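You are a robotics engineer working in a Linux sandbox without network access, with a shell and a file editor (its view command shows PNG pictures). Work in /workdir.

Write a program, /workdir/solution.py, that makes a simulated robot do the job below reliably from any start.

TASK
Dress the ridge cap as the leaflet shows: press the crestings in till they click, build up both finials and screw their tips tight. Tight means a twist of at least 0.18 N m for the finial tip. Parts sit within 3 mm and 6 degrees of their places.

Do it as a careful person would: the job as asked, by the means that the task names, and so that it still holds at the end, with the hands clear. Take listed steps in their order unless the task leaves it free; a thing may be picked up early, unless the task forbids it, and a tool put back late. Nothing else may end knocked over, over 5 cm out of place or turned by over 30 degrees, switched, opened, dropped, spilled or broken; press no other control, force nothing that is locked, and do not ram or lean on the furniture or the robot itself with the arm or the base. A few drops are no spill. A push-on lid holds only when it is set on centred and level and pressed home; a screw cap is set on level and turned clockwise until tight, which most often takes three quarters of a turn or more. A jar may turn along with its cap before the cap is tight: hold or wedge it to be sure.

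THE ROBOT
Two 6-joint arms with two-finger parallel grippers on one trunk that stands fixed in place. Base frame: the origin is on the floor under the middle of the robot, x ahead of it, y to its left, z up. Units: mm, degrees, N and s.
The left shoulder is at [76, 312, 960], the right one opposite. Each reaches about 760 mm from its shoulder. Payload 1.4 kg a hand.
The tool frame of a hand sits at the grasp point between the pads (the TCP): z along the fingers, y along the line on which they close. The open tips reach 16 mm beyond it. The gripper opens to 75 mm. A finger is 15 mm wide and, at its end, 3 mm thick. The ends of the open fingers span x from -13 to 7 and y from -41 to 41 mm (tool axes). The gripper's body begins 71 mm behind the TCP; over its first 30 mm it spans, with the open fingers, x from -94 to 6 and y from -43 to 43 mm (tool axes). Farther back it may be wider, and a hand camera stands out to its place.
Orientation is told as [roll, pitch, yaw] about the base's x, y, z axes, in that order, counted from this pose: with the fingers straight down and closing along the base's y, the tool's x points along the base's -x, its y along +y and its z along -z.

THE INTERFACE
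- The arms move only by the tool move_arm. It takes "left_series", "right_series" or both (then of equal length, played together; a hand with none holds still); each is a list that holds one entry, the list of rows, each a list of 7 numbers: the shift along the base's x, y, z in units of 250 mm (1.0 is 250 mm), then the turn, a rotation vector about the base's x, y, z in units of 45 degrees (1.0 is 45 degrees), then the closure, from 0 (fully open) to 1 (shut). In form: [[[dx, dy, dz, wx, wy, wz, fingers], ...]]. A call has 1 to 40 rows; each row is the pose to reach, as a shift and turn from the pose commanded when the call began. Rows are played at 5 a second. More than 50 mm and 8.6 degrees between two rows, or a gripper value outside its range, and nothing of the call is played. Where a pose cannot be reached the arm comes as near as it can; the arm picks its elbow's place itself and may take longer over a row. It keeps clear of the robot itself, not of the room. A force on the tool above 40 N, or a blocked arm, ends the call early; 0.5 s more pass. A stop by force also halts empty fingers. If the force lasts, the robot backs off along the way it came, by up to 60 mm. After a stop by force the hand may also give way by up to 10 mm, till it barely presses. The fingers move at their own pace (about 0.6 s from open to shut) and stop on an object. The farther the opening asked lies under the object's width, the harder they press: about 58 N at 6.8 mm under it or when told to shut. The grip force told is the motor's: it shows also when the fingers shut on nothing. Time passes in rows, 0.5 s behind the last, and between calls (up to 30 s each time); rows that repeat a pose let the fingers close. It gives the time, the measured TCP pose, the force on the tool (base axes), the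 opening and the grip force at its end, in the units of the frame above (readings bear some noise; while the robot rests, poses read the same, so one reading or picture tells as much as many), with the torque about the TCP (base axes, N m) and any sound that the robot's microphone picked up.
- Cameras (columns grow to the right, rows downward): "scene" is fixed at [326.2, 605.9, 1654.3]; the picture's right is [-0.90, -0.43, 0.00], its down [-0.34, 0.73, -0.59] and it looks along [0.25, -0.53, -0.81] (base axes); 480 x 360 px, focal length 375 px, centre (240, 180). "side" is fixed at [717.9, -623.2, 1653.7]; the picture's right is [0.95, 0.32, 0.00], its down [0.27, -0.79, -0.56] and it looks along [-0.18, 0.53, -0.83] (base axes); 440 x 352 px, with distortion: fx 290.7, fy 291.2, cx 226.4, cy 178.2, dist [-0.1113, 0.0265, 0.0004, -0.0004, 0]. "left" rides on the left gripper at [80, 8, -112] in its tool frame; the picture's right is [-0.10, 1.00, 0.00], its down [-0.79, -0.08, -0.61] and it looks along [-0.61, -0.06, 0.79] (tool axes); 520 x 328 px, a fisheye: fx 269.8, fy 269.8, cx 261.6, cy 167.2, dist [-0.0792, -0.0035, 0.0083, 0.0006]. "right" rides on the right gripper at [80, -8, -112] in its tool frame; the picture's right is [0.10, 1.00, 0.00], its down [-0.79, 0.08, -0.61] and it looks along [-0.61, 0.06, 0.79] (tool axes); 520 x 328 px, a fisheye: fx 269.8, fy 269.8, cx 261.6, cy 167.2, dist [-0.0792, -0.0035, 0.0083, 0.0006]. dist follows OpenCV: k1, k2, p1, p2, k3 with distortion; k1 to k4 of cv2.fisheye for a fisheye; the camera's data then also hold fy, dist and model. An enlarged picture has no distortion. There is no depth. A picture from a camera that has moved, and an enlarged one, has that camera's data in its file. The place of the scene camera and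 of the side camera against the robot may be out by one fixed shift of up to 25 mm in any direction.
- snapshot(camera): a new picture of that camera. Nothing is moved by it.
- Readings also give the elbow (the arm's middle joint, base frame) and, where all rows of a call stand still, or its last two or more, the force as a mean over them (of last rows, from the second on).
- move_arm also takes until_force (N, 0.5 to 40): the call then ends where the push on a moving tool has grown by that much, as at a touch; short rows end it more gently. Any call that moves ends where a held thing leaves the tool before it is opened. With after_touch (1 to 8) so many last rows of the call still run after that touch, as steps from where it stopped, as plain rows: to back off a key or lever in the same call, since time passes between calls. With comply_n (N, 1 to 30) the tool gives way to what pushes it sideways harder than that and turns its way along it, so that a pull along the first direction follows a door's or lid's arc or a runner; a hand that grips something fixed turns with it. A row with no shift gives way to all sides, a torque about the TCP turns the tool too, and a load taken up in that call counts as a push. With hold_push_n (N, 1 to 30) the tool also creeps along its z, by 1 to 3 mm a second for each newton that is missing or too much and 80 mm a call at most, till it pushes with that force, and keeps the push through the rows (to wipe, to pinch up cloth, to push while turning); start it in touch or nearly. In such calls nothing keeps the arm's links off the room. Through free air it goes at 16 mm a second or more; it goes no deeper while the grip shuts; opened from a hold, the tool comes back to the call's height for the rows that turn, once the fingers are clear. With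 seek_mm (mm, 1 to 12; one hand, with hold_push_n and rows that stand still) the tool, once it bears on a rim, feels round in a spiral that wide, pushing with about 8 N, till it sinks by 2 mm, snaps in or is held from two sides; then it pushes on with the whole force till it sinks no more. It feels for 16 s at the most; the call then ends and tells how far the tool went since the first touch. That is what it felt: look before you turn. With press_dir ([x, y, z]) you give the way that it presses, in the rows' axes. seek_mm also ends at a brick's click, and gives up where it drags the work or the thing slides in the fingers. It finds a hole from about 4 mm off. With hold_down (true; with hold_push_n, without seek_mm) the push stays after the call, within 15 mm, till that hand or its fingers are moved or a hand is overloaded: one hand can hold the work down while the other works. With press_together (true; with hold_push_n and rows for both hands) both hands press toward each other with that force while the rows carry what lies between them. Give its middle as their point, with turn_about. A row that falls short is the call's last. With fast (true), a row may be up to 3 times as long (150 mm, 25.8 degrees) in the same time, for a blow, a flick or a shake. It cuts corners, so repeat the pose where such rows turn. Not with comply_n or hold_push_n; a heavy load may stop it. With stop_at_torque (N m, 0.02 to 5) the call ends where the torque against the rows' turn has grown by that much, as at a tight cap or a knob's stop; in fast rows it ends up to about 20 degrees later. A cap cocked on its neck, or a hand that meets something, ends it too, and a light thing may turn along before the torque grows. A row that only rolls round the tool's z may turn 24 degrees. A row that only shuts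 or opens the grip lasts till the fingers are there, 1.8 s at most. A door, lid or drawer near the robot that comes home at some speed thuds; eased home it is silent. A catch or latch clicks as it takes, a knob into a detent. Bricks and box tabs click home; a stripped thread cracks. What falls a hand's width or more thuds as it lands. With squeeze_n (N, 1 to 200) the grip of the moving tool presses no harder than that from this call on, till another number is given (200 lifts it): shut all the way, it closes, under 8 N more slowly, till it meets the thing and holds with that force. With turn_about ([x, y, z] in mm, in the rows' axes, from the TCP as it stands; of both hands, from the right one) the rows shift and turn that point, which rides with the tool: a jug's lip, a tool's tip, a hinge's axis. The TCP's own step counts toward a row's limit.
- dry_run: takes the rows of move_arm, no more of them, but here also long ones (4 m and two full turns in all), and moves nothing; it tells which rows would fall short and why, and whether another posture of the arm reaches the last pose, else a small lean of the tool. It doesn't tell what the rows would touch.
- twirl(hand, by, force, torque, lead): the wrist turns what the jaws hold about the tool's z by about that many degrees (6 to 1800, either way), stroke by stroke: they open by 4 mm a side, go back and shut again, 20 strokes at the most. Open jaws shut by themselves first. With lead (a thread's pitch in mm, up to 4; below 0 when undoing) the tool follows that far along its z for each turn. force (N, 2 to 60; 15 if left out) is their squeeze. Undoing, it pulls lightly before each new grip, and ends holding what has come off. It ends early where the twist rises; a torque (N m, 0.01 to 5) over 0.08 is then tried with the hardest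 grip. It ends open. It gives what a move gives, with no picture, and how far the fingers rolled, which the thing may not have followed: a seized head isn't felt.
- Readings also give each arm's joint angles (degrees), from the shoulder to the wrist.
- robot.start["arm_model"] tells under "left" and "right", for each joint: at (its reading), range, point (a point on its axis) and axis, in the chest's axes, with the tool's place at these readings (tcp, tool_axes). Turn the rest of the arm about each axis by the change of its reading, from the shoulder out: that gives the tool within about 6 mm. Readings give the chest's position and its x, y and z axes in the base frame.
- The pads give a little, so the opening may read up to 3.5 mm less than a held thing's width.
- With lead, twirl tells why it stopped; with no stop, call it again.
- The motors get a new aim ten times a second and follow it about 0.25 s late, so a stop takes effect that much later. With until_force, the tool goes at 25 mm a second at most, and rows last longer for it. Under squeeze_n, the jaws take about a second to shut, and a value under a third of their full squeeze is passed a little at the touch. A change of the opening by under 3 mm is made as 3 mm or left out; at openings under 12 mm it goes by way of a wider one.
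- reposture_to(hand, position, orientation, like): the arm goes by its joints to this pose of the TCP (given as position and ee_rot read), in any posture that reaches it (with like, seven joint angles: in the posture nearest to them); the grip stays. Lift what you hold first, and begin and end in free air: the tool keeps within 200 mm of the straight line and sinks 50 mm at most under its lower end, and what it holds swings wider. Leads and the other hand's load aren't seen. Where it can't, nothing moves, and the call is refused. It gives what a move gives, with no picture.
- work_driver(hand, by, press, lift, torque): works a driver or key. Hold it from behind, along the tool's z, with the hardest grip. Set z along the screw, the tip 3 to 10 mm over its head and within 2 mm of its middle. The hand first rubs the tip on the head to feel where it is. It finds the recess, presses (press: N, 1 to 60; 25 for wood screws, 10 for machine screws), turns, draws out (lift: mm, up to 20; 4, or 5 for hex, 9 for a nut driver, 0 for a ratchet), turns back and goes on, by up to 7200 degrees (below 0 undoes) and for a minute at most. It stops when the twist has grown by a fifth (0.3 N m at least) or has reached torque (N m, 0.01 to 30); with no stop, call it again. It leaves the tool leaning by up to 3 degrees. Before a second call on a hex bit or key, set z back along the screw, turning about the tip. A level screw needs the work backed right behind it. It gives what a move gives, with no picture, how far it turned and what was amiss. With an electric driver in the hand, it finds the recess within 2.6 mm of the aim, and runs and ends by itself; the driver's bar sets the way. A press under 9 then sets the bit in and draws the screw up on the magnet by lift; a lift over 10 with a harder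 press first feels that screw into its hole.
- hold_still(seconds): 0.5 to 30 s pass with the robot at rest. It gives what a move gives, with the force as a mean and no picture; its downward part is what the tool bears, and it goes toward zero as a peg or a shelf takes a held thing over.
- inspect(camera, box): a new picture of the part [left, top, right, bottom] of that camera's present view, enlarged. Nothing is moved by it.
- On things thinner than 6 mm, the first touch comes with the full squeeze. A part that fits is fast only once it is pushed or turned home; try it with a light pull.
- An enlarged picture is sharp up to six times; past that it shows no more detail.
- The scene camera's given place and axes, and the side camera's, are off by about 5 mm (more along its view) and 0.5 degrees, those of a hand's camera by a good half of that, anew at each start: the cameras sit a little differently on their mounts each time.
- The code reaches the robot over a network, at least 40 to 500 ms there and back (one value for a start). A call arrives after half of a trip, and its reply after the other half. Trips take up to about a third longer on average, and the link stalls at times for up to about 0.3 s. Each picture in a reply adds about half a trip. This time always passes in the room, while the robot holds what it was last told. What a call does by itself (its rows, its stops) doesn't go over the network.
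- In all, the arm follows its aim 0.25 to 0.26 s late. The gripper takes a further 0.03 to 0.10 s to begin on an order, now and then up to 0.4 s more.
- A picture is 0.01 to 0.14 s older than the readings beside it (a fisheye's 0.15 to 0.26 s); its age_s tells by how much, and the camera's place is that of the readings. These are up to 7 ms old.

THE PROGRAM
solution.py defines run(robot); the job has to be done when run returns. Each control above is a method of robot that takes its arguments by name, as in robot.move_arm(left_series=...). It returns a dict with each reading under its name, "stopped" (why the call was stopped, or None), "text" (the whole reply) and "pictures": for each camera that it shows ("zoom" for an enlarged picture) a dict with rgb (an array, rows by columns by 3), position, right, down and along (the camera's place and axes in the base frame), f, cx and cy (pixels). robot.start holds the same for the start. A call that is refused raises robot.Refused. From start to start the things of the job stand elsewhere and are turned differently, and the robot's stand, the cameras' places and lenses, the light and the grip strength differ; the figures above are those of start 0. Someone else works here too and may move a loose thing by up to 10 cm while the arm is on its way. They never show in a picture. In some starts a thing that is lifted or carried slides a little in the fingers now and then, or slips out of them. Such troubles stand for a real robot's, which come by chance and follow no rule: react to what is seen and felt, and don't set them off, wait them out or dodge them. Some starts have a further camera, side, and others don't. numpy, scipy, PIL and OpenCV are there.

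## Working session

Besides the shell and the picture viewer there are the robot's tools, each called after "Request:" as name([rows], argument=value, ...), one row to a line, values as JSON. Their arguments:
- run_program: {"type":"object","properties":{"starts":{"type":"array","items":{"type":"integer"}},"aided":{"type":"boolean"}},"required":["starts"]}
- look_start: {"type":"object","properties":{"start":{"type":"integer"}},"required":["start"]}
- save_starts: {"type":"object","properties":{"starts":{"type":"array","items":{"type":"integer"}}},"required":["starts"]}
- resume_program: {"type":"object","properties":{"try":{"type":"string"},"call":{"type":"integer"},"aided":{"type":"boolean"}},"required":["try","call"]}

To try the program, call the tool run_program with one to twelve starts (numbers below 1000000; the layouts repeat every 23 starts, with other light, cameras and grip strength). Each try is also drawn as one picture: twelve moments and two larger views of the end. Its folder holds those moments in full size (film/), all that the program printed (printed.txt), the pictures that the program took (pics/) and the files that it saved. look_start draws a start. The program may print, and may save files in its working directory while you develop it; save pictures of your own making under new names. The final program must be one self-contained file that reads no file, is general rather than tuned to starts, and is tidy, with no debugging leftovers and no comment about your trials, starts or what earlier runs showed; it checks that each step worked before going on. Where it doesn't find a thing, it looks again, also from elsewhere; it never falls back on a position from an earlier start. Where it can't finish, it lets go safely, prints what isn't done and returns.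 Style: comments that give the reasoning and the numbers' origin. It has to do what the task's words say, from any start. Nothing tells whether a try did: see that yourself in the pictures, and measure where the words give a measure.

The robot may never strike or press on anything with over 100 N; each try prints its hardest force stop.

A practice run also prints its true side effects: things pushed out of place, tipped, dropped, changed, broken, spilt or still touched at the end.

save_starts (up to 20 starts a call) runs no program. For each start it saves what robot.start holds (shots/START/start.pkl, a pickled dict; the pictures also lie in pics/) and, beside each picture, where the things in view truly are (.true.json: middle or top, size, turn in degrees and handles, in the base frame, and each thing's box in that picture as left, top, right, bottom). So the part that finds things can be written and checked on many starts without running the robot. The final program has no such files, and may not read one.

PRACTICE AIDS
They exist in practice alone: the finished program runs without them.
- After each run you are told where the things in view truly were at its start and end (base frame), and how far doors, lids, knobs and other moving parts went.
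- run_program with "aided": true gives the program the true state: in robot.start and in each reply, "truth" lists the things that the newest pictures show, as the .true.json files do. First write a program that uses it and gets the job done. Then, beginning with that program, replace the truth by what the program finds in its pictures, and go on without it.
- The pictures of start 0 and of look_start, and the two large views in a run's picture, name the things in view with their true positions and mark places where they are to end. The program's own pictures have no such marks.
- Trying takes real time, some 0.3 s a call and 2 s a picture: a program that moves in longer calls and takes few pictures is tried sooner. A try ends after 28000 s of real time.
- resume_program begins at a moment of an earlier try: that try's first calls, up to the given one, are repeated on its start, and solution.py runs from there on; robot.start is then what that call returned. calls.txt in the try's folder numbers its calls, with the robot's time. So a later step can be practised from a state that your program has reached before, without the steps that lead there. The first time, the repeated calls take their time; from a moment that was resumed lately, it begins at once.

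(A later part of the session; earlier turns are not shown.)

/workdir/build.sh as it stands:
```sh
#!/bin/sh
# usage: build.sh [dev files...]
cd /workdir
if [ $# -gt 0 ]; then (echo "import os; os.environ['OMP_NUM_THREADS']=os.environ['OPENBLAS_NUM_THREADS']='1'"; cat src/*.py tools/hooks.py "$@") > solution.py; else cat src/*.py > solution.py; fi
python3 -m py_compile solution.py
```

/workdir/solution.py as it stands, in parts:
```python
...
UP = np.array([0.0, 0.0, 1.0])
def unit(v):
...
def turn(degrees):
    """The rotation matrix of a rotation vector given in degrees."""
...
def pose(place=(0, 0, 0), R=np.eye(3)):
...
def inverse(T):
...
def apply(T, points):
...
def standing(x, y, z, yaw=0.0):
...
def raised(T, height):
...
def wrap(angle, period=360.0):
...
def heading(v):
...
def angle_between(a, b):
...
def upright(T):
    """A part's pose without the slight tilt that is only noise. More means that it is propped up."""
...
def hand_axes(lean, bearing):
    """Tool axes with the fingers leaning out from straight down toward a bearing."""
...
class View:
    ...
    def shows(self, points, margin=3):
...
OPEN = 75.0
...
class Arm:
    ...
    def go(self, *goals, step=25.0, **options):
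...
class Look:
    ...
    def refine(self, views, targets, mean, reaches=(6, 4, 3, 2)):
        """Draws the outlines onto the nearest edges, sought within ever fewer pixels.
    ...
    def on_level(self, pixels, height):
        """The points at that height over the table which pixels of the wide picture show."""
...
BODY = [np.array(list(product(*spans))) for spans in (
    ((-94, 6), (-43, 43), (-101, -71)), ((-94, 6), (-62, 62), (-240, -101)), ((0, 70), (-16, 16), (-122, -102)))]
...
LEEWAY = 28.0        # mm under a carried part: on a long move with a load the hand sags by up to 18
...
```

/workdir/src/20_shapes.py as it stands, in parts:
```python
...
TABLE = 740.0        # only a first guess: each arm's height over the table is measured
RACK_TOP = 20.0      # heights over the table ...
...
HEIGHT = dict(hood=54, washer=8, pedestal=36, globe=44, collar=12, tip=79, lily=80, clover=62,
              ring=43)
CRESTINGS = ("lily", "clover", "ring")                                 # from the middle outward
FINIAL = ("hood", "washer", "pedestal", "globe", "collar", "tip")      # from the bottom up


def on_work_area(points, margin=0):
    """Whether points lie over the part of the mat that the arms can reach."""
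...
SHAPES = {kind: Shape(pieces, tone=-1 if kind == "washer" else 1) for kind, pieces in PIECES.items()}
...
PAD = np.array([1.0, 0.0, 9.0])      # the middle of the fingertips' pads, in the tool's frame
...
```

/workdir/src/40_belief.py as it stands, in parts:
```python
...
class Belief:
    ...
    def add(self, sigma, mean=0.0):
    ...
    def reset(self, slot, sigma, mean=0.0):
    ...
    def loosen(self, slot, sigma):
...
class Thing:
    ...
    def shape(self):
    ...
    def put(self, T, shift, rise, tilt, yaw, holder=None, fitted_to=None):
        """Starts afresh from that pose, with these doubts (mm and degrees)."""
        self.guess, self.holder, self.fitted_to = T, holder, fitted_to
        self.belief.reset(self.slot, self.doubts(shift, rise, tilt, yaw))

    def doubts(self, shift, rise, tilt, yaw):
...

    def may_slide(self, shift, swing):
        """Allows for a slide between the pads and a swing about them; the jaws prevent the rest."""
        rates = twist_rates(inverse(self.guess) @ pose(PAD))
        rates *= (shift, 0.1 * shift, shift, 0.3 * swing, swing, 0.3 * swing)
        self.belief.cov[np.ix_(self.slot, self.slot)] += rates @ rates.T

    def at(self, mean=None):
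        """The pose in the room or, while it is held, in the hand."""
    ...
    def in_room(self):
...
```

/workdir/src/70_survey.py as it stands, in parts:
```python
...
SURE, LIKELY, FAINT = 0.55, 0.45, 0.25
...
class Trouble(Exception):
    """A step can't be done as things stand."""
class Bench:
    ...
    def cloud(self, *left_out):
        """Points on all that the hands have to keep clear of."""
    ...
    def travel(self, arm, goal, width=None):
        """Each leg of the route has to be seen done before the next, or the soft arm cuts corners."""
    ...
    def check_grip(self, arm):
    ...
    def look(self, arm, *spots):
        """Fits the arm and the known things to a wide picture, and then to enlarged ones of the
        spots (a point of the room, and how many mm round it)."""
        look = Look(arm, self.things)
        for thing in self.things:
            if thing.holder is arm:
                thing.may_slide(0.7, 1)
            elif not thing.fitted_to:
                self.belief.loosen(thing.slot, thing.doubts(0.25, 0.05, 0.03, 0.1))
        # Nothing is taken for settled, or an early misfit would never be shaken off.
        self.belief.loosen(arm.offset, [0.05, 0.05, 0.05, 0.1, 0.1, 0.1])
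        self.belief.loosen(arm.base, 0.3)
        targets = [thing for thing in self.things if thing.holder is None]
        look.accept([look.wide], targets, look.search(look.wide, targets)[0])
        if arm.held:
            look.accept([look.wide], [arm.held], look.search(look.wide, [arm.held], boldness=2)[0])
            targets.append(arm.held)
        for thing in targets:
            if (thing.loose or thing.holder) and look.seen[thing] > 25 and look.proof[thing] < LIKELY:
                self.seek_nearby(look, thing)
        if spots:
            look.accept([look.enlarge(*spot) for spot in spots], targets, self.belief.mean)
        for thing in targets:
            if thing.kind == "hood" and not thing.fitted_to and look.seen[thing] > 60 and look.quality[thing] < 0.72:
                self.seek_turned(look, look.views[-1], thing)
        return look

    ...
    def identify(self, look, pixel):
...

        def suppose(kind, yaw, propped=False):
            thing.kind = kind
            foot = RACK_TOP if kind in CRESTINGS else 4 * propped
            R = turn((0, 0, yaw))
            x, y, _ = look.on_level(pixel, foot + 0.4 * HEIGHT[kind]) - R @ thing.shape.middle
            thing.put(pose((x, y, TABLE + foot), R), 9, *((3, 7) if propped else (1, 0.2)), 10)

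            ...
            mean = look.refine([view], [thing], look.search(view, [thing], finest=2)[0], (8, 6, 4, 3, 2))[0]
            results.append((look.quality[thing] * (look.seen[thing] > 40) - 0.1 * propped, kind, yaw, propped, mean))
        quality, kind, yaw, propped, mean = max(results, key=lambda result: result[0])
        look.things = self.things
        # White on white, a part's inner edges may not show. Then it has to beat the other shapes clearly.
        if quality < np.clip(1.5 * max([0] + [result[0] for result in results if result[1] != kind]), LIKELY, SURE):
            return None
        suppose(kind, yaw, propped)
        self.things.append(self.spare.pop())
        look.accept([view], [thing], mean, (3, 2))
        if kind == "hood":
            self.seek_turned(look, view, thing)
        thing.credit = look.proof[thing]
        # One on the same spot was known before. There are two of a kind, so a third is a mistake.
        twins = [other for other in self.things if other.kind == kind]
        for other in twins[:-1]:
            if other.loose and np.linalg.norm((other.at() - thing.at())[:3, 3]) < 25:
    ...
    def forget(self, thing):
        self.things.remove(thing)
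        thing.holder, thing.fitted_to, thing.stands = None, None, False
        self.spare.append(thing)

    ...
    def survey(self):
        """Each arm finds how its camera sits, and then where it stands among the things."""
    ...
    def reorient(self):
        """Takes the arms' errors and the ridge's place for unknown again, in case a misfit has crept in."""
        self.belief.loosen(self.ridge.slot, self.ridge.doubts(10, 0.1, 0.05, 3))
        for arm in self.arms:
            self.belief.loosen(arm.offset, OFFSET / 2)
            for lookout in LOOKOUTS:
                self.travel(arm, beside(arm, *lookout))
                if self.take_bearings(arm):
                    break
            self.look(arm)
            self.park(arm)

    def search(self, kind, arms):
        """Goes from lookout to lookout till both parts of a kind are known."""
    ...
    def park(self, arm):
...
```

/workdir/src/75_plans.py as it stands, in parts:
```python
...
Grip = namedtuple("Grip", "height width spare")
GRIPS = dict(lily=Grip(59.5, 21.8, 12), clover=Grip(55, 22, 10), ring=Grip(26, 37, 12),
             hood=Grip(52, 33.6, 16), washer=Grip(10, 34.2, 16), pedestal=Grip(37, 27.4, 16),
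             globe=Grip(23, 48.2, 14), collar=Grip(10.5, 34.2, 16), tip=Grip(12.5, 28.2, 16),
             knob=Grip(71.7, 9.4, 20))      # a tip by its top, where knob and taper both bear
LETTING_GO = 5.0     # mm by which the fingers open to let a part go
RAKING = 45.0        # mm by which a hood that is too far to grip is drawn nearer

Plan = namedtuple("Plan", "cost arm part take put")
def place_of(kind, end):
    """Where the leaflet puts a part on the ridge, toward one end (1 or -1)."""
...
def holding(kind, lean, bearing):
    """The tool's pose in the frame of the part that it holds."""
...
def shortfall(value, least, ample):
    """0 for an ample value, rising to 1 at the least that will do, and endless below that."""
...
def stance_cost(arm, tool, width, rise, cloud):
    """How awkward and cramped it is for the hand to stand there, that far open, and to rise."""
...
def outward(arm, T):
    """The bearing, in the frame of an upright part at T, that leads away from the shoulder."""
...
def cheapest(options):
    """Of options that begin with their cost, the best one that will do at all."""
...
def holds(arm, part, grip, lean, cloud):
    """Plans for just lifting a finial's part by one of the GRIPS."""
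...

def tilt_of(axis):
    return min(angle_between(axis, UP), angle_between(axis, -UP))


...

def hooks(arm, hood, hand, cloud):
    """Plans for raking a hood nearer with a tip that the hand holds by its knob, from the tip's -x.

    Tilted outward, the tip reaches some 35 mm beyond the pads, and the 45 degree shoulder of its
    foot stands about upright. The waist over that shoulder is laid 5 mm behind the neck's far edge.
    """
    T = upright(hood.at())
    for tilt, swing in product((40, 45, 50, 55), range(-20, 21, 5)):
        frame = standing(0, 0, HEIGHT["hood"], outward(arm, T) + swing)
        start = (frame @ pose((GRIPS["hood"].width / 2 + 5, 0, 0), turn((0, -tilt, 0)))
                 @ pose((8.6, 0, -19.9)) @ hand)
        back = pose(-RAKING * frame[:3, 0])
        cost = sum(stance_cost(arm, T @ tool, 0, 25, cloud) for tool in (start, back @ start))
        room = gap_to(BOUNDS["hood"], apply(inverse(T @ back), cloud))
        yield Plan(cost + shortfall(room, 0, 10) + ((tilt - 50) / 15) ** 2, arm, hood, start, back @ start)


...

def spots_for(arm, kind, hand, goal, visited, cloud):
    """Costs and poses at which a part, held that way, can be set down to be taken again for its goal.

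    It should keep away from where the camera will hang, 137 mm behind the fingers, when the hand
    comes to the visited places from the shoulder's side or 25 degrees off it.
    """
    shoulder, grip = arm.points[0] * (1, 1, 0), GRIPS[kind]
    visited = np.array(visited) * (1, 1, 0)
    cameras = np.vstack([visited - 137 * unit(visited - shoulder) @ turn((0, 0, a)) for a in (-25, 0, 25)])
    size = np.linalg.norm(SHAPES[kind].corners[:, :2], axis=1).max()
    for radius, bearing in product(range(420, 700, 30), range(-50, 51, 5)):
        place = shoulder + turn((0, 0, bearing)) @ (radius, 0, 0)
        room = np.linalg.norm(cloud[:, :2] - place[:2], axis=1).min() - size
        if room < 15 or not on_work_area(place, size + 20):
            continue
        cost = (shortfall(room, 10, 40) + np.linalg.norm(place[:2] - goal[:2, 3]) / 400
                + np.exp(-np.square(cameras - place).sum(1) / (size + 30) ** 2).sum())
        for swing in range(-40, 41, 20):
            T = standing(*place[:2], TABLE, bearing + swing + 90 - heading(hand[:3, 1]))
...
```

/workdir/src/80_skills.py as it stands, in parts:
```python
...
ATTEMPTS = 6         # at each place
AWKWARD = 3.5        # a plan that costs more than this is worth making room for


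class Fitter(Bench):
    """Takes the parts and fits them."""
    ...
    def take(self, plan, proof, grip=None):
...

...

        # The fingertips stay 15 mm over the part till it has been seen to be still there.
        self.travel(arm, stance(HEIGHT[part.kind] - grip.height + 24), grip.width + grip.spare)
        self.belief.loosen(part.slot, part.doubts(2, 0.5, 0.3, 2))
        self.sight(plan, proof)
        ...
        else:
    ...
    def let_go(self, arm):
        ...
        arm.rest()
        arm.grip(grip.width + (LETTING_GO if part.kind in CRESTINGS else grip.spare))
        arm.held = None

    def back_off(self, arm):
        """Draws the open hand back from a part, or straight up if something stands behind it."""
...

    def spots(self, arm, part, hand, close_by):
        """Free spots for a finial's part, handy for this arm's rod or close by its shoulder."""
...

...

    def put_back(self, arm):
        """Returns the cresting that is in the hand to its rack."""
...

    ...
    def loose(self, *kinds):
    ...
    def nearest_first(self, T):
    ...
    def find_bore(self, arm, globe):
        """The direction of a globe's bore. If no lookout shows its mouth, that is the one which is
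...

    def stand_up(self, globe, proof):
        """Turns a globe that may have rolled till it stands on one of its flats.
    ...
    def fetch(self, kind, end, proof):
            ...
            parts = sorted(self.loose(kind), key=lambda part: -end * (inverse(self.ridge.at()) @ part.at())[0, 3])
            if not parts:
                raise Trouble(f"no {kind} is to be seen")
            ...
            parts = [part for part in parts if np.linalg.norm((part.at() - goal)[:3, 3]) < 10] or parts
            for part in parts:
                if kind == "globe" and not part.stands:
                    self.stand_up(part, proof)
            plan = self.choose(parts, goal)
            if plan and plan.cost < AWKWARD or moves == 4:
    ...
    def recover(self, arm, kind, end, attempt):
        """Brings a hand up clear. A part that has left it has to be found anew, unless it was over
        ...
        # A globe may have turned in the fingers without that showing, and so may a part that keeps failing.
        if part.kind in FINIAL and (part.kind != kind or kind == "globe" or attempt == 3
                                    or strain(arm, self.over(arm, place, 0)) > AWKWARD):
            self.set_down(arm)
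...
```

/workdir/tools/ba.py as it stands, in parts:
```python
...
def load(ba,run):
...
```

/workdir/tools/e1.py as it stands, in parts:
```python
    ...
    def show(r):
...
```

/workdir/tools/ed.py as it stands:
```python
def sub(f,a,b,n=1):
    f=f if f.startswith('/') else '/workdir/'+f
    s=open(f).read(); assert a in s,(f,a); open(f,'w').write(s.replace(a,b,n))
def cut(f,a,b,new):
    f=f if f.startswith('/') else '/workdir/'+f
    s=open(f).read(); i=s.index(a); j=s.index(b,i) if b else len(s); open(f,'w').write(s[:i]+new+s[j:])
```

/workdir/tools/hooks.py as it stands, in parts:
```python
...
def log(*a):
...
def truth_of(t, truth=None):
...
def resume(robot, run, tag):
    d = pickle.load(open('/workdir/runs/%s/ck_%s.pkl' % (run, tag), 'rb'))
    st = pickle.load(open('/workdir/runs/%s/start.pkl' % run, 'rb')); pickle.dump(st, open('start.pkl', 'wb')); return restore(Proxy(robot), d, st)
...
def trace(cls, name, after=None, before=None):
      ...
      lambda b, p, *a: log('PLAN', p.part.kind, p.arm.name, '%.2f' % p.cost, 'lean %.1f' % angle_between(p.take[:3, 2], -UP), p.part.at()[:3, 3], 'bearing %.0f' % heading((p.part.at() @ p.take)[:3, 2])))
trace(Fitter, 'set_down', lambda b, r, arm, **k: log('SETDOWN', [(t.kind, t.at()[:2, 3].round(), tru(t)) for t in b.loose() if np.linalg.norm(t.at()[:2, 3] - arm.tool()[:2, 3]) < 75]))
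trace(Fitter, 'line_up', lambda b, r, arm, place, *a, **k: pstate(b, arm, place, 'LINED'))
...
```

```bash
cd /workdir; PYTHONPATH=tools python3 - <<'EOF'
from ed import *
# ---- belief
cut('src/40_belief.py', '''        self.belief.reset(self.slot, self.doubts(shift, rise, tilt, yaw))''', '''    def may_slide''', '''        self.belief.reset(self.slot, 0.01)
        self.doubt(shift, rise, tilt, yaw)

    def doubt(self, shift, rise, tilt, yaw):
        """Adds doubts, by the room's axes unless it is held. A round part's spin never shows."""
        R = np.eye(3) if self.holder else self.guess[:3, :3]
        rates = np.kron(np.eye(2), R.T) * (shift, shift, rise, tilt, tilt, yaw)
        rates[5] *= self.kind not in FINIAL[1:]
        self.belief.cov[np.ix_(self.slot, self.slot)] += rates @ rates.T

''')
sub('src/70_survey.py', 'self.belief.loosen(thing.slot, thing.doubts(0.25, 0.05, 0.03, 0.1))', 'thing.doubt(0.25, 0.05, 0.03, 0.1)')
sub('src/70_survey.py', 'self.belief.loosen(self.ridge.slot, self.ridge.doubts(10, 0.1, 0.05, 3))', 'self.ridge.doubt(10, 0.1, 0.05, 3)')
sub('src/80_skills.py', 'self.belief.loosen(part.slot, part.doubts(2, 0.5, 0.3, 2))', 'part.doubt(2, 0.5, 0.3, 2)')
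sub('src/70_survey.py', 'thing.holder, thing.fitted_to, thing.stands = None, None, False', 'thing.holder = thing.fitted_to = None')
sub('src/20_shapes.py', '''# from the bottom up
''', '''# from the bottom up
# Degrees from upright at which a tall part lies when it has fallen over: on its foot's rim and its top.
LYING = dict(pedestal=111, tip=98.6)
''')
# ---- identify
cut('src/70_survey.py', '''        def suppose(kind, yaw, propped=False):''', '''        self.things.append(self.spare.pop())''', '''        def suppose(kind, yaw, tilt, propped=False):
            thing.kind = kind
            R = turn((0, 0, yaw)) @ turn((0, tilt, 0))
            middle = R @ thing.shape.middle
            foot = RACK_TOP * (kind in CRESTINGS) + 4 * propped - (thing.shape.corners @ R[2]).min()
            x, y, _ = look.on_level(pixel, foot + 0.8 * middle[2]) - middle
            thing.put(pose((x, y, TABLE + foot), R), 9, *((3, 7) if propped else (1, 0.2)), 10)

        # Once something was dropped, a part may lie on its side or be propped on another.
        for kind, tilt in [*product(HEIGHT, [0]), *(LYING.items() if self.dropped else ())]:
            for yaw in range(0, 360 if tilt or kind == "hood" else 180 if kind in CRESTINGS else 1, 30):
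                suppose(kind, yaw, tilt)
                trials.append((look.search(view, [thing], 800, finest=4)[1], (kind, yaw, tilt)))
        guesses = [guess for _, guess in sorted(trials, reverse=True)]
        guesses = guesses[:4] + [(*guess, True) for guess in guesses if guess[0] in self.dropped - {"globe"}][:4]
        results = []
        for guess in guesses:
            suppose(*guess)
            mean = look.refine([view], [thing], look.search(view, [thing], finest=2)[0], (8, 6, 4, 3, 2))[0]
            # Such freedom has to pay for itself.
            results.append((look.quality[thing] * (look.seen[thing] > 40) - 0.1 * any(guess[2:]), guess, mean))
        quality, guess, mean = max(results, key=lambda result: result[0])
        kind, look.things = guess[0], self.things
        # White on white, a part's inner edges may not show. Then it has to beat the other shapes clearly.
        rival = max([0] + [other for other, (other_kind, *_), _ in results if other_kind != kind])
        if quality < np.clip(1.5 * rival, LIKELY, SURE):
            return None
        suppose(*guess)
        thing.stands = kind != "globe" and not guess[2]
''')
# ---- plans
sub('src/75_plans.py', '''             knob=Grip(71.7, 9.4, 20))      # a tip by its top, where knob and taper both bear''',
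'''             knob=Grip(71.7, 9.4, 20),      # a tip by its top, where knob and taper both bear
             foot=Grip(10, 48.2, 16))       # a fallen pedestal where it is widest''')
cut('src/75_plans.py', 'def tilt_of(axis):', 'def hooks(', '''def turnings(arm, part, grip, axis, spots, cloud):
    """Ways to take a part at one lean of the hand and set it on a spot at another, which brings its
    axis nearer to the vertical: the cost, the plan for taking it and the hand's pose at the spot.

    Leaning back by more than 35 degrees, the gripper's body would meet the table. Turning by more
    than 130 (a trace of -0.3), the wrist might go the wrong way round.
    """
    def easy(tools):
        width = GRIPS[grip].width + GRIPS[grip].spare
        costs = ((stance_cost(arm, tool, width, 15, cloud), tool) for tool in tools)
        return [(cost, tool) for cost, tool in costs if cost < AWKWARD]

    T, leans = upright(part.at()), range(-35, 61, 5)
    place = pose(apply(T, GRIPS[grip].height * UP) - GRIPS[grip].height * UP)
    puts = easy(spot @ holding(grip, *way) for (_, spot), *way in product(spots, leans, range(-90, 91, 45)))
    for cost, take in easy(place @ holding(grip, *way) for way in product(leans, range(0, 360, 10))):
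        plan = Plan(cost, arm, part, *2 * [inverse(T) @ take])
        for more, put in puts:
            swing = put[:3, :3] @ take[:3, :3].T
            # The globe's two ends are alike, so either may come to be on top.
            upward = abs(swing[2] @ axis) if part.kind == "globe" else swing[2] @ axis
            if np.trace(swing) > -0.3:
                yield cost + more + np.degrees(np.arccos(0.999 * upward)) / 7, plan, put


''')
cut('src/75_plans.py', 'def spots_for(', None, '''def free_spots(arm, kind, goal, visited, cloud):
    """Costs and poses, facing away from the shoulder, of places where a part can wait for its goal.

    It should keep away from where the camera will hang, 137 mm behind the fingers, when the hand
    comes to the visited places from the shoulder's side or 25 degrees off it.
    """
    shoulder = arm.points[0] * (1, 1, 0)
    visited = np.array(visited) * (1, 1, 0)
    cameras = np.vstack([visited - 137 * unit(visited - shoulder) @ turn((0, 0, a)) for a in (-25, 0, 25)])
    size = np.linalg.norm(SHAPES[kind].corners[:, :2], axis=1).max()
    for radius, bearing in product(range(420, 700, 30), range(-50, 51, 5)):
        place = shoulder + turn((0, 0, bearing)) @ (radius, 0, 0)
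        room = np.linalg.norm(cloud[:, :2] - place[:2], axis=1).min() - size
        if room >= 15 and on_work_area(place, size + 20):
            cost = (shortfall(room, 10, 40) + np.linalg.norm(place[:2] - goal[:2, 3]) / 400
                    + np.exp(-np.square(cameras - place).sum(1) / (size + 30) ** 2).sum())
            yield cost, standing(*place[:2], TABLE, bearing)


def settings(arm, part, spots, goal, cloud):
    """Costs and poses at which the part in the hand can be stood on the spots. A hood should face
    the shoulder there as it will at its goal."""
    hand, grip = inverse(part.at()), GRIPS[part.kind]
    for (cost, spot), swing in product(spots, range(-40, 41, 20)):
        T = spot @ standing(0, 0, 0, swing + 90 - heading(hand[:3, 1]))
        askew = wrap(outward(arm, T) - outward(arm, goal)) / 60 if part.kind == "hood" else 0
        yield cost + askew ** 2 + stance_cost(arm, T @ hand, grip.width + grip.spare, 15, cloud), T
''')
sub('src/75_plans.py', '''RAKING = 45.0 ''', '''AWKWARD = 3.5        # a plan that costs more than this is worth making room for
RAKING = 45.0 ''')
sub('src/80_skills.py', '''AWKWARD = 3.5        # a plan that costs more than this is worth making room for
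''', '')
# ---- skills
sub('src/80_skills.py', '''        self.travel(arm, stance(HEIGHT[part.kind] - grip.height + 24), grip.width + grip.spare)''',
'''        top = apply(part.at(), part.shape.corners)[:, 2].max()
        self.travel(arm, stance(top - apply(stance(), PAD)[2] + 24), grip.width + grip.spare)''')
sub('src/80_skills.py', '''        arm.grip(grip.width + (LETTING_GO if''', '''        arm.grip(max(grip.width, arm.gripped) + (LETTING_GO if''')
cut('src/80_skills.py', '    def spots(self', '    def put_back', '''    def spots(self, arm, part, goal):
        visited = [thing.at()[:3, 3] for thing in self.loose()] + 2 * [goal[:3, 3]]
        return sorted(free_spots(arm, part.kind, goal, visited, self.cloud(part)), key=lambda spot: spot[0])

    def set_down(self, arm, tool=None):
        """Lets the finial's part that is in the hand go on the table: with the hand at the given
        pose, or on a free spot that is handy for this arm's rod, or else where it came from."""
        part, spot = arm.held, None
        if tool is None:
            goal = min((self.ridge.at() @ place_of(part.kind, end) for end in (1, -1)),
                       key=lambda T: np.linalg.norm(T[:3, 3] - arm.points[0]))
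            spot = cheapest(settings(arm, part, self.spots(arm, part, goal), goal, self.cloud(part)))
            tool = arm.taken_at

        def stance(rise):
            return raised(spot[1] @ inverse(part.at()) if spot else tool, rise)

        self.travel(arm, stance(LEEWAY))
        self.look(arm, part.spot(15))
        self.check_grip(arm)
        arm.go(stance(0), step=4, free=False, push=-UP)
        x, y, _ = apply(part.in_room(), HEIGHT[part.kind] / 2 * UP)
        yaw = heading(part.in_room()[:3, 0])
        self.let_go(arm)
        part.put(standing(x, y, TABLE, yaw), 3, 0.5, 0.2, 3)
        self.back_off(arm)
        self.look(arm, part.spot())
        # How a globe or a fallen part has come to rest remains to be seen.
        if part.kind == "globe":
            part.stands = False
        elif not part.stands:
            self.forget(part)

''')
cut('src/80_skills.py', '    def stand_up(', '            if not parts:', '''    def stand_up(self, part, proof):
        """Turns a fallen part, or a globe that may have rolled, toward the upright.

        It drops onto its foot by itself from 60 degrees if it is a pedestal, from 30 if it is a tip
        and from 24 if it is a globe.
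        """
        arm, axis = self.nearest_first(part.at())[0], part.at()[:3, 2]
        if part.kind == "globe":
            axis = self.find_bore(arm, part)
            part.stands = abs(axis[2]) > np.cos(np.radians(20))
        if not part.stands:
            grip = "foot" if part.kind == "pedestal" else part.kind
            spots = self.spots(arm, part, pose(arm.points[0]))[:5]
            turning = cheapest(turnings(arm, part, grip, axis, spots, self.cloud()))
            if not turning:
                raise Trouble(f"the {part.kind} has rolled out of reach")
            self.take(turning[1], proof, grip)
            self.set_down(arm, turning[2])

    def stock(self, kind, goal, proof):
        """The loose parts of a kind, once they have been looked for and all stand upright."""
        for _ in range(8):
            self.search(kind, self.nearest_first(goal))
            fallen = [part for part in self.loose(kind) if not part.stands]
            if not fallen:
                return self.loose(kind)
            self.stand_up(fallen[0], proof)
        raise Trouble(f"the {kind} won't stand up")

    def fetch(self, kind, end, proof):
        """Gets a part into a hand that can fit it, and returns that arm."""
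        for moves in range(5):
            goal = self.ridge.at() @ place_of(kind, end)
            parts = sorted(self.stock(kind, goal, proof),
                           key=lambda part: -end * (inverse(self.ridge.at()) @ part.at())[0, 3])
''')
sub('src/80_skills.py', '''            for part in parts:
                if kind == "globe" and not part.stands:
                    self.stand_up(part, proof)
''', '')
sub('src/80_skills.py', '''(part.kind != kind or kind == "globe" or attempt == 3
''', '''(part.kind != kind or kind == "globe" or attempt == 3 or not part.stands
''')
sub('tools/hooks.py', "lambda b, r, arm, **k: log('SETDOWN'", "lambda b, r, arm, *a, **k: log('SETDOWN'")
EOF
cat > tools/x12.py <<'EOF'
def tilt_true(g):
    r = truth_of(g); return r and (r[1]['centre'], 'yaw', r[1]['yaw'], 'tilt', r[1].get('tilt'))
trace(Fitter, 'find_bore', lambda b, r, arm, g: log('BORE', r, tilt_true(g)))
trace(Fitter, 'stand_up', None, lambda b, p, *a: log('STANDUP', p.kind, p.at()[:3, 3], 'axis', p.at()[:3, 2], tilt_true(p), '%.2f' % p.credit))
_tn = turnings
def turnings(arm, part, grip, axis, spots, cloud):
    t0 = time.time(); r = cheapest(_tn(arm, part, grip, axis, spots, cloud))
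    if r:
        take = upright(part.at()) @ r[1].take; put = r[2]
        d = lambda T: (round(angle_between(T[:3, 2], -UP)), round(heading(T[:3, 1]) - 90))
        log('TURNING %.1f' % r[0], 'take', d(take), 'put', d(put), put[:2, 3].round(), 'tilt %.0f' % angle_between(put[:3, :3] @ take[:3, :3].T @ axis, UP), '%.0fs' % (time.time() - t0))
    return [r] if r else []
def _run(robot):
    b = Fitter(robot); b.survey()
    rnd = np.random.default_rng(int(abs(robot.start['left_position'][0]) * 10))
    for k, kind in enumerate(('pedestal', 'pedestal', 'pedestal', 'pedestal', 'tip', 'globe')):
        arm = b.arms[k % 2]
        try:
            b.search(kind, [arm])
            g = min([t for t in b.loose(kind)], key=lambda t: np.linalg.norm(t.at()[:3, 3] - arm.points[0]))
            if not g.stands: log('SKIP', kind); continue
            # lay it down on a random free spot, from a hand that has tipped it over
            plan = cheapest(p for lean in (45, 50, 55) for p in holds(arm, g, kind, lean, b.cloud(g)))
            if not plan: log('SKIP no hold', kind); continue
            b.take(plan, FAINT)
            spots = [s for c, s in b.spots(arm, g, pose(arm.points[0])) if np.linalg.norm((s[:3, 3] - arm.points[0])[:2]) < 590 and s[0, 3] > 470 and abs(s[1, 3]) < 560
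                     and np.linalg.norm(b.cloud(g)[:, :2] - s[:2, 3], axis=1).min() > 65]
            for _ in range(300):
                s = spots[rnd.integers(len(spots))]
                R = s[:3, :3] @ hand_axes(rnd.uniform(-10, 60), rnd.uniform(-70, 70)) @ turn((0, 0, rnd.uniform(-100, 100)))
                T = pose(s[:3, 3] + (0, 0, 62) - R @ PAD, R)
                if angle_between((T @ g.at())[:3, 2], UP) > 80 and stance_cost(arm, T, 60, 30, b.cloud(g)) < 2 and apply(T, np.vstack(BODY))[:, 2].min() > TABLE + 25 and np.trace(T[:3, :3] @ arm.tool()[:3, :3].T) > 0: break
            else: log('no drop pose'); b.set_down(arm); continue
            b.travel(arm, raised(T, 40)); arm.go(T, step=8)
            b.let_go(arm); arm.grip(OPEN); b.forget(g); b.dropped.add(kind); log('DROPPED', arm.name, kind, T[:3, 3]); arm.go(raised(T, 60))
            for attempt in range(3):
                try:
                    log('STOOD', [tilt_true(g) for g in b.stock(kind, pose(arm.points[0]), FAINT if attempt else LIKELY)]); break
                except b.mishaps as e:
                    log('TROUBLE', e); b.recover(arm, kind, arm.side, 1)
            b.park(arm)
        except Exception: log(traceback.format_exc())
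EOF
./build.sh tools/x12.py; cat > /tmp/t12.py <<'EOF'
import sys, pickle, os; sys.path.insert(0,'/workdir'); os.chdir('/tmp')
from solution import *
import solution as S
class R: pass
r=R(); r.start=pickle.load(open('/workdir/runs/057_start124/start.pkl','rb')); r.Refused=Exception
b=resume(r,'057_start124','trouble704') if os.path.exists('/workdir/runs/057_start124/ck_trouble704.pkl') else None
arm=b.arms[1]; p=arm.held; arm.held=None
for kind in ('pedestal','tip'):
  for x,y in ((476,-464),(560,-560),(640,-500)):
    for yaw in (0,45,90,135,180):
        p.kind=kind; Rm=turn((0,0,yaw))@turn((0,LYING[kind],0)); p.holder=None
        p.put(pose((x,y,TABLE-(p.shape.corners@Rm[2]).min()),Rm),1,1,1,1)
        S.log=lambda *a: sys.stdout.write(' '.join(map(str,a))+'\n')
        sys.stdout.write('%s %s %s: '%(kind,(x,y),yaw))
        if not turnings(arm,p,'foot' if kind=='pedestal' else kind,p.at()[:3,2],b.spots(arm,p,pose(arm.points[0]))[:5],b.cloud()): sys.stdout.write('none\n')
EOF
ls runs/057_start124/ck_tr*; python3 /tmp/t12.py
```

```text
runs/057_start124/ck_trouble704.pkl
runs/057_start124/ck_trouble770.pkl
runs/057_start124/ck_trouble832.pkl
runs/057_start124/ck_trouble895.pkl
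runs/057_start124/ck_trouble957.pkl
pedestal (476, -464) 0: TURNING 10.1 take (0, 10) put (45, -35) [ 473. -589.] tilt 67 13s
pedestal (476, -464) 45: TURNING 7.0 take (50, -100) put (35, -120) [ 447. -530.] tilt 43 12s
pedestal (476, -464) 90: TURNING 4.1 take (50, -90) put (35, -120) [ 447. -530.] tilt 26 12s
pedestal (476, -464) 135: TURNING 4.0 take (50, -40) put (35, -120) [ 447. -530.] tilt 26 12s
pedestal (476, -464) 180: TURNING 4.1 take (50, -10) put (35, -120) [ 447. -530.] tilt 28 13s
pedestal (560, -560) 0: TURNING 14.0 take (30, -10) put (45, -20) [ 562. -483.] tilt 96 16s
pedestal (560, -560) 45: TURNING 9.5 take (35, -270) put (45, -20) [ 562. -483.] tilt 54 17s
pedestal (560, -560) 90: TURNING 5.5 take (35, 90) put (45, 10) [ 497. -611.] tilt 31 16s
pedestal (560, -560) 135: TURNING 8.4 take (35, 90) put (45, -20) [ 562. -483.] tilt 54 16s
pedestal (560, -560) 180: TURNING 8.0 take (35, -150) put (45, -40) [ 446. -624.] tilt 43 16s
pedestal (640, -500) 0: TURNING 15.7 take (40, -20) put (45, -35) [ 522. -624.] tilt 106 12s
pedestal (640, -500) 45: TURNING 14.0 take (50, -50) put (25, -125) [ 450. -579.] tilt 91 13s
pedestal (640, -500) 90: TURNING 8.1 take (50, -50) put (30, -125) [ 450. -580.] tilt 50 13s
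pedestal (640, -500) 135: TURNING 5.3 take (50, -40) put (35, -125) [ 450. -580.] tilt 26 13s
pedestal (640, -500) 180: TURNING 5.8 take (50, 0) put (30, 55) [ 456. -571.] tilt 31 13s
tip (476, -464) 0: TURNING 8.2 take (5, 0) put (50, 5) [ 532. -259.] tilt 54 12s
tip (476, -464) 45: TURNING 5.5 take (20, 60) put (50, 5) [ 532. -259.] tilt 32 12s
tip (476, -464) 90: TURNING 2.6 take (50, -90) put (35, -120) [ 447. -530.] tilt 14 11s
tip (476, -464) 135: TURNING 2.5 take (50, -40) put (35, -120) [ 447. -530.] tilt 14 12s
tip (476, -464) 180: TURNING 2.9 take (50, -10) put (35, -120) [ 447. -530.] tilt 17 12s
tip (560, -560) 0: TURNING 12.1 take (30, -10) put (50, 5) [ 532. -259.] tilt 79 16s
tip (560, -560) 45: TURNING 13.3 take (35, 20) put (50, 5) [ 532. -259.] tilt 85 16s
tip (560, -560) 90: TURNING 3.4 take (35, 90) put (50, 5) [ 532. -259.] tilt 14 16s
tip (560, -560) 135: TURNING 5.8 take (50, -40) put (15, -85) [ 538. -261.] tilt 34 17s
tip (560, -560) 180: TURNING 4.6 take (50, 0) put (25, -265) [ 538. -253.] tilt 24 15s
tip (640, -500) 0: TURNING 13.9 take (40, -10) put (50, 5) [ 532. -259.] tilt 89 12s
tip (640, -500) 45: TURNING 14.7 take (45, 10) put (50, 5) [ 532. -259.] tilt 94 12s
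tip (640, -500) 90: TURNING 8.3 take (50, -50) put (25, -125) [ 450. -579.] tilt 46 13s
tip (640, -500) 135: TURNING 3.9 take (50, -40) put (35, -125) [ 450. -580.] tilt 14 15s
tip (640, -500) 180: TURNING 4.3 take (50, 0) put (30, 55) [ 456. -571.] tilt 19 14s
```

```bash
cd /workdir; PYTHONPATH=tools python3 - <<'EOF'
from ed import *
cut('src/75_plans.py', 'def turnings(', 'def hooks(', '''def turnings(arm, part, grip, axis, spots, cloud):
    """Ways to take a part at one lean of the hand and set it on a spot at another, which brings its
    axis nearer to the vertical: the cost, the plan for taking it and the hand's pose at the spot.

    Leaning back by more than 35 degrees, the gripper's body would meet the table. Turning by more
    than 130 (a trace of -0.3), the wrist might go the wrong way round.
    """
    def easy(tools):
        width = GRIPS[grip].width + GRIPS[grip].spare
        costs = ((stance_cost(arm, tool, width, 15, cloud), tool) for tool in tools)
        return [(cost, tool) for cost, tool in costs if cost < AWKWARD]

    def left_to_do(axis, put):
        if part.kind == "globe":      # it keeps any tilt, and its two ends are alike
            return np.degrees(np.arccos(0.999 * abs(axis[2]))) / 7
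        if (tilt := np.degrees(np.arccos(0.999 * axis[2]))) < STEADY[part.kind]:
            return tilt / 7
        # It will fall over again; with its top toward the shoulder it can then be stood up.
        return 15 + axis @ (put[:3, 3] - arm.points[0]) / 100

    T, leans = upright(part.at()), range(-35, 61, 5)
    place = pose(apply(T, GRIPS[grip].height * UP) - GRIPS[grip].height * UP)
    puts = easy(spot @ holding(grip, *way) for (_, spot), *way in product(spots, leans, range(-90, 91, 45)))
    for cost, take in easy(place @ holding(grip, *way) for way in product(leans, range(0, 360, 10))):
        plan = Plan(cost, arm, part, *2 * [inverse(T) @ take])
        for more, put in puts:
            swing = put[:3, :3] @ take[:3, :3].T
            if np.trace(swing) > -0.3:
                yield cost + more + left_to_do(swing @ axis, put), plan, put


''')
sub('src/20_shapes.py', '''LYING = dict(pedestal=111, tip=98.6)
''', '''LYING = dict(pedestal=111, tip=98.6)
# Degrees from which it drops onto its foot; its centre of mass is over the rim at 63 and at 31.
STEADY = dict(pedestal=55, tip=25)
''')
sub('src/80_skills.py', '''        """Turns a fallen part, or a globe that may have rolled, toward the upright.

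        It drops onto its foot by itself from 60 degrees if it is a pedestal, from 30 if it is a tip
        and from 24 if it is a globe.
        """''', '''        """Turns a fallen part, or a globe that may have rolled, toward the upright.

        A globe drops onto a flat by itself once its bore is within 24 degrees of the vertical.
        """''')
EOF
./build.sh tools/x12.py; python3 /tmp/t12.py | grep -E " (0|45): "
```

```text
pedestal (476, -464) 0: TURNING 11.3 take (25, -120) put (10, 10) [ 452. -575.] tilt 103 13s
pedestal (476, -464) 45: TURNING 7.0 take (50, -100) put (35, -120) [ 447. -530.] tilt 43 13s
pedestal (560, -560) 0: TURNING 12.8 take (50, -80) put (20, 5) [ 448. -628.] tilt 113 16s
pedestal (560, -560) 45: TURNING 9.5 take (35, -270) put (45, -20) [ 562. -483.] tilt 54 16s
pedestal (640, -500) 0: TURNING 13.1 take (50, -50) put (30, 55) [ 451. -578.] tilt 123 13s
pedestal (640, -500) 45: TURNING 11.3 take (50, -50) put (5, 55) [ 454. -574.] tilt 98 13s
tip (476, -464) 0: TURNING 12.7 take (5, -40) put (45, 60) [ 447. -530.] tilt 68 12s
tip (476, -464) 45: TURNING 10.5 take (20, -120) put (10, -35) [ 453. -575.] tilt 89 11s
tip (560, -560) 0: TURNING 13.6 take (35, -30) put (30, -265) [ 538. -262.] tilt 103 13s
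tip (560, -560) 45: TURNING 13.4 take (35, 10) put (30, -265) [ 538. -262.] tilt 103 13s
tip (640, -500) 0: TURNING 13.5 take (45, -40) put (35, 55) [ 451. -579.] tilt 106 12s
tip (640, -500) 45: TURNING 13.7 take (45, 10) put (35, 55) [ 451. -579.] tilt 107 13s
```

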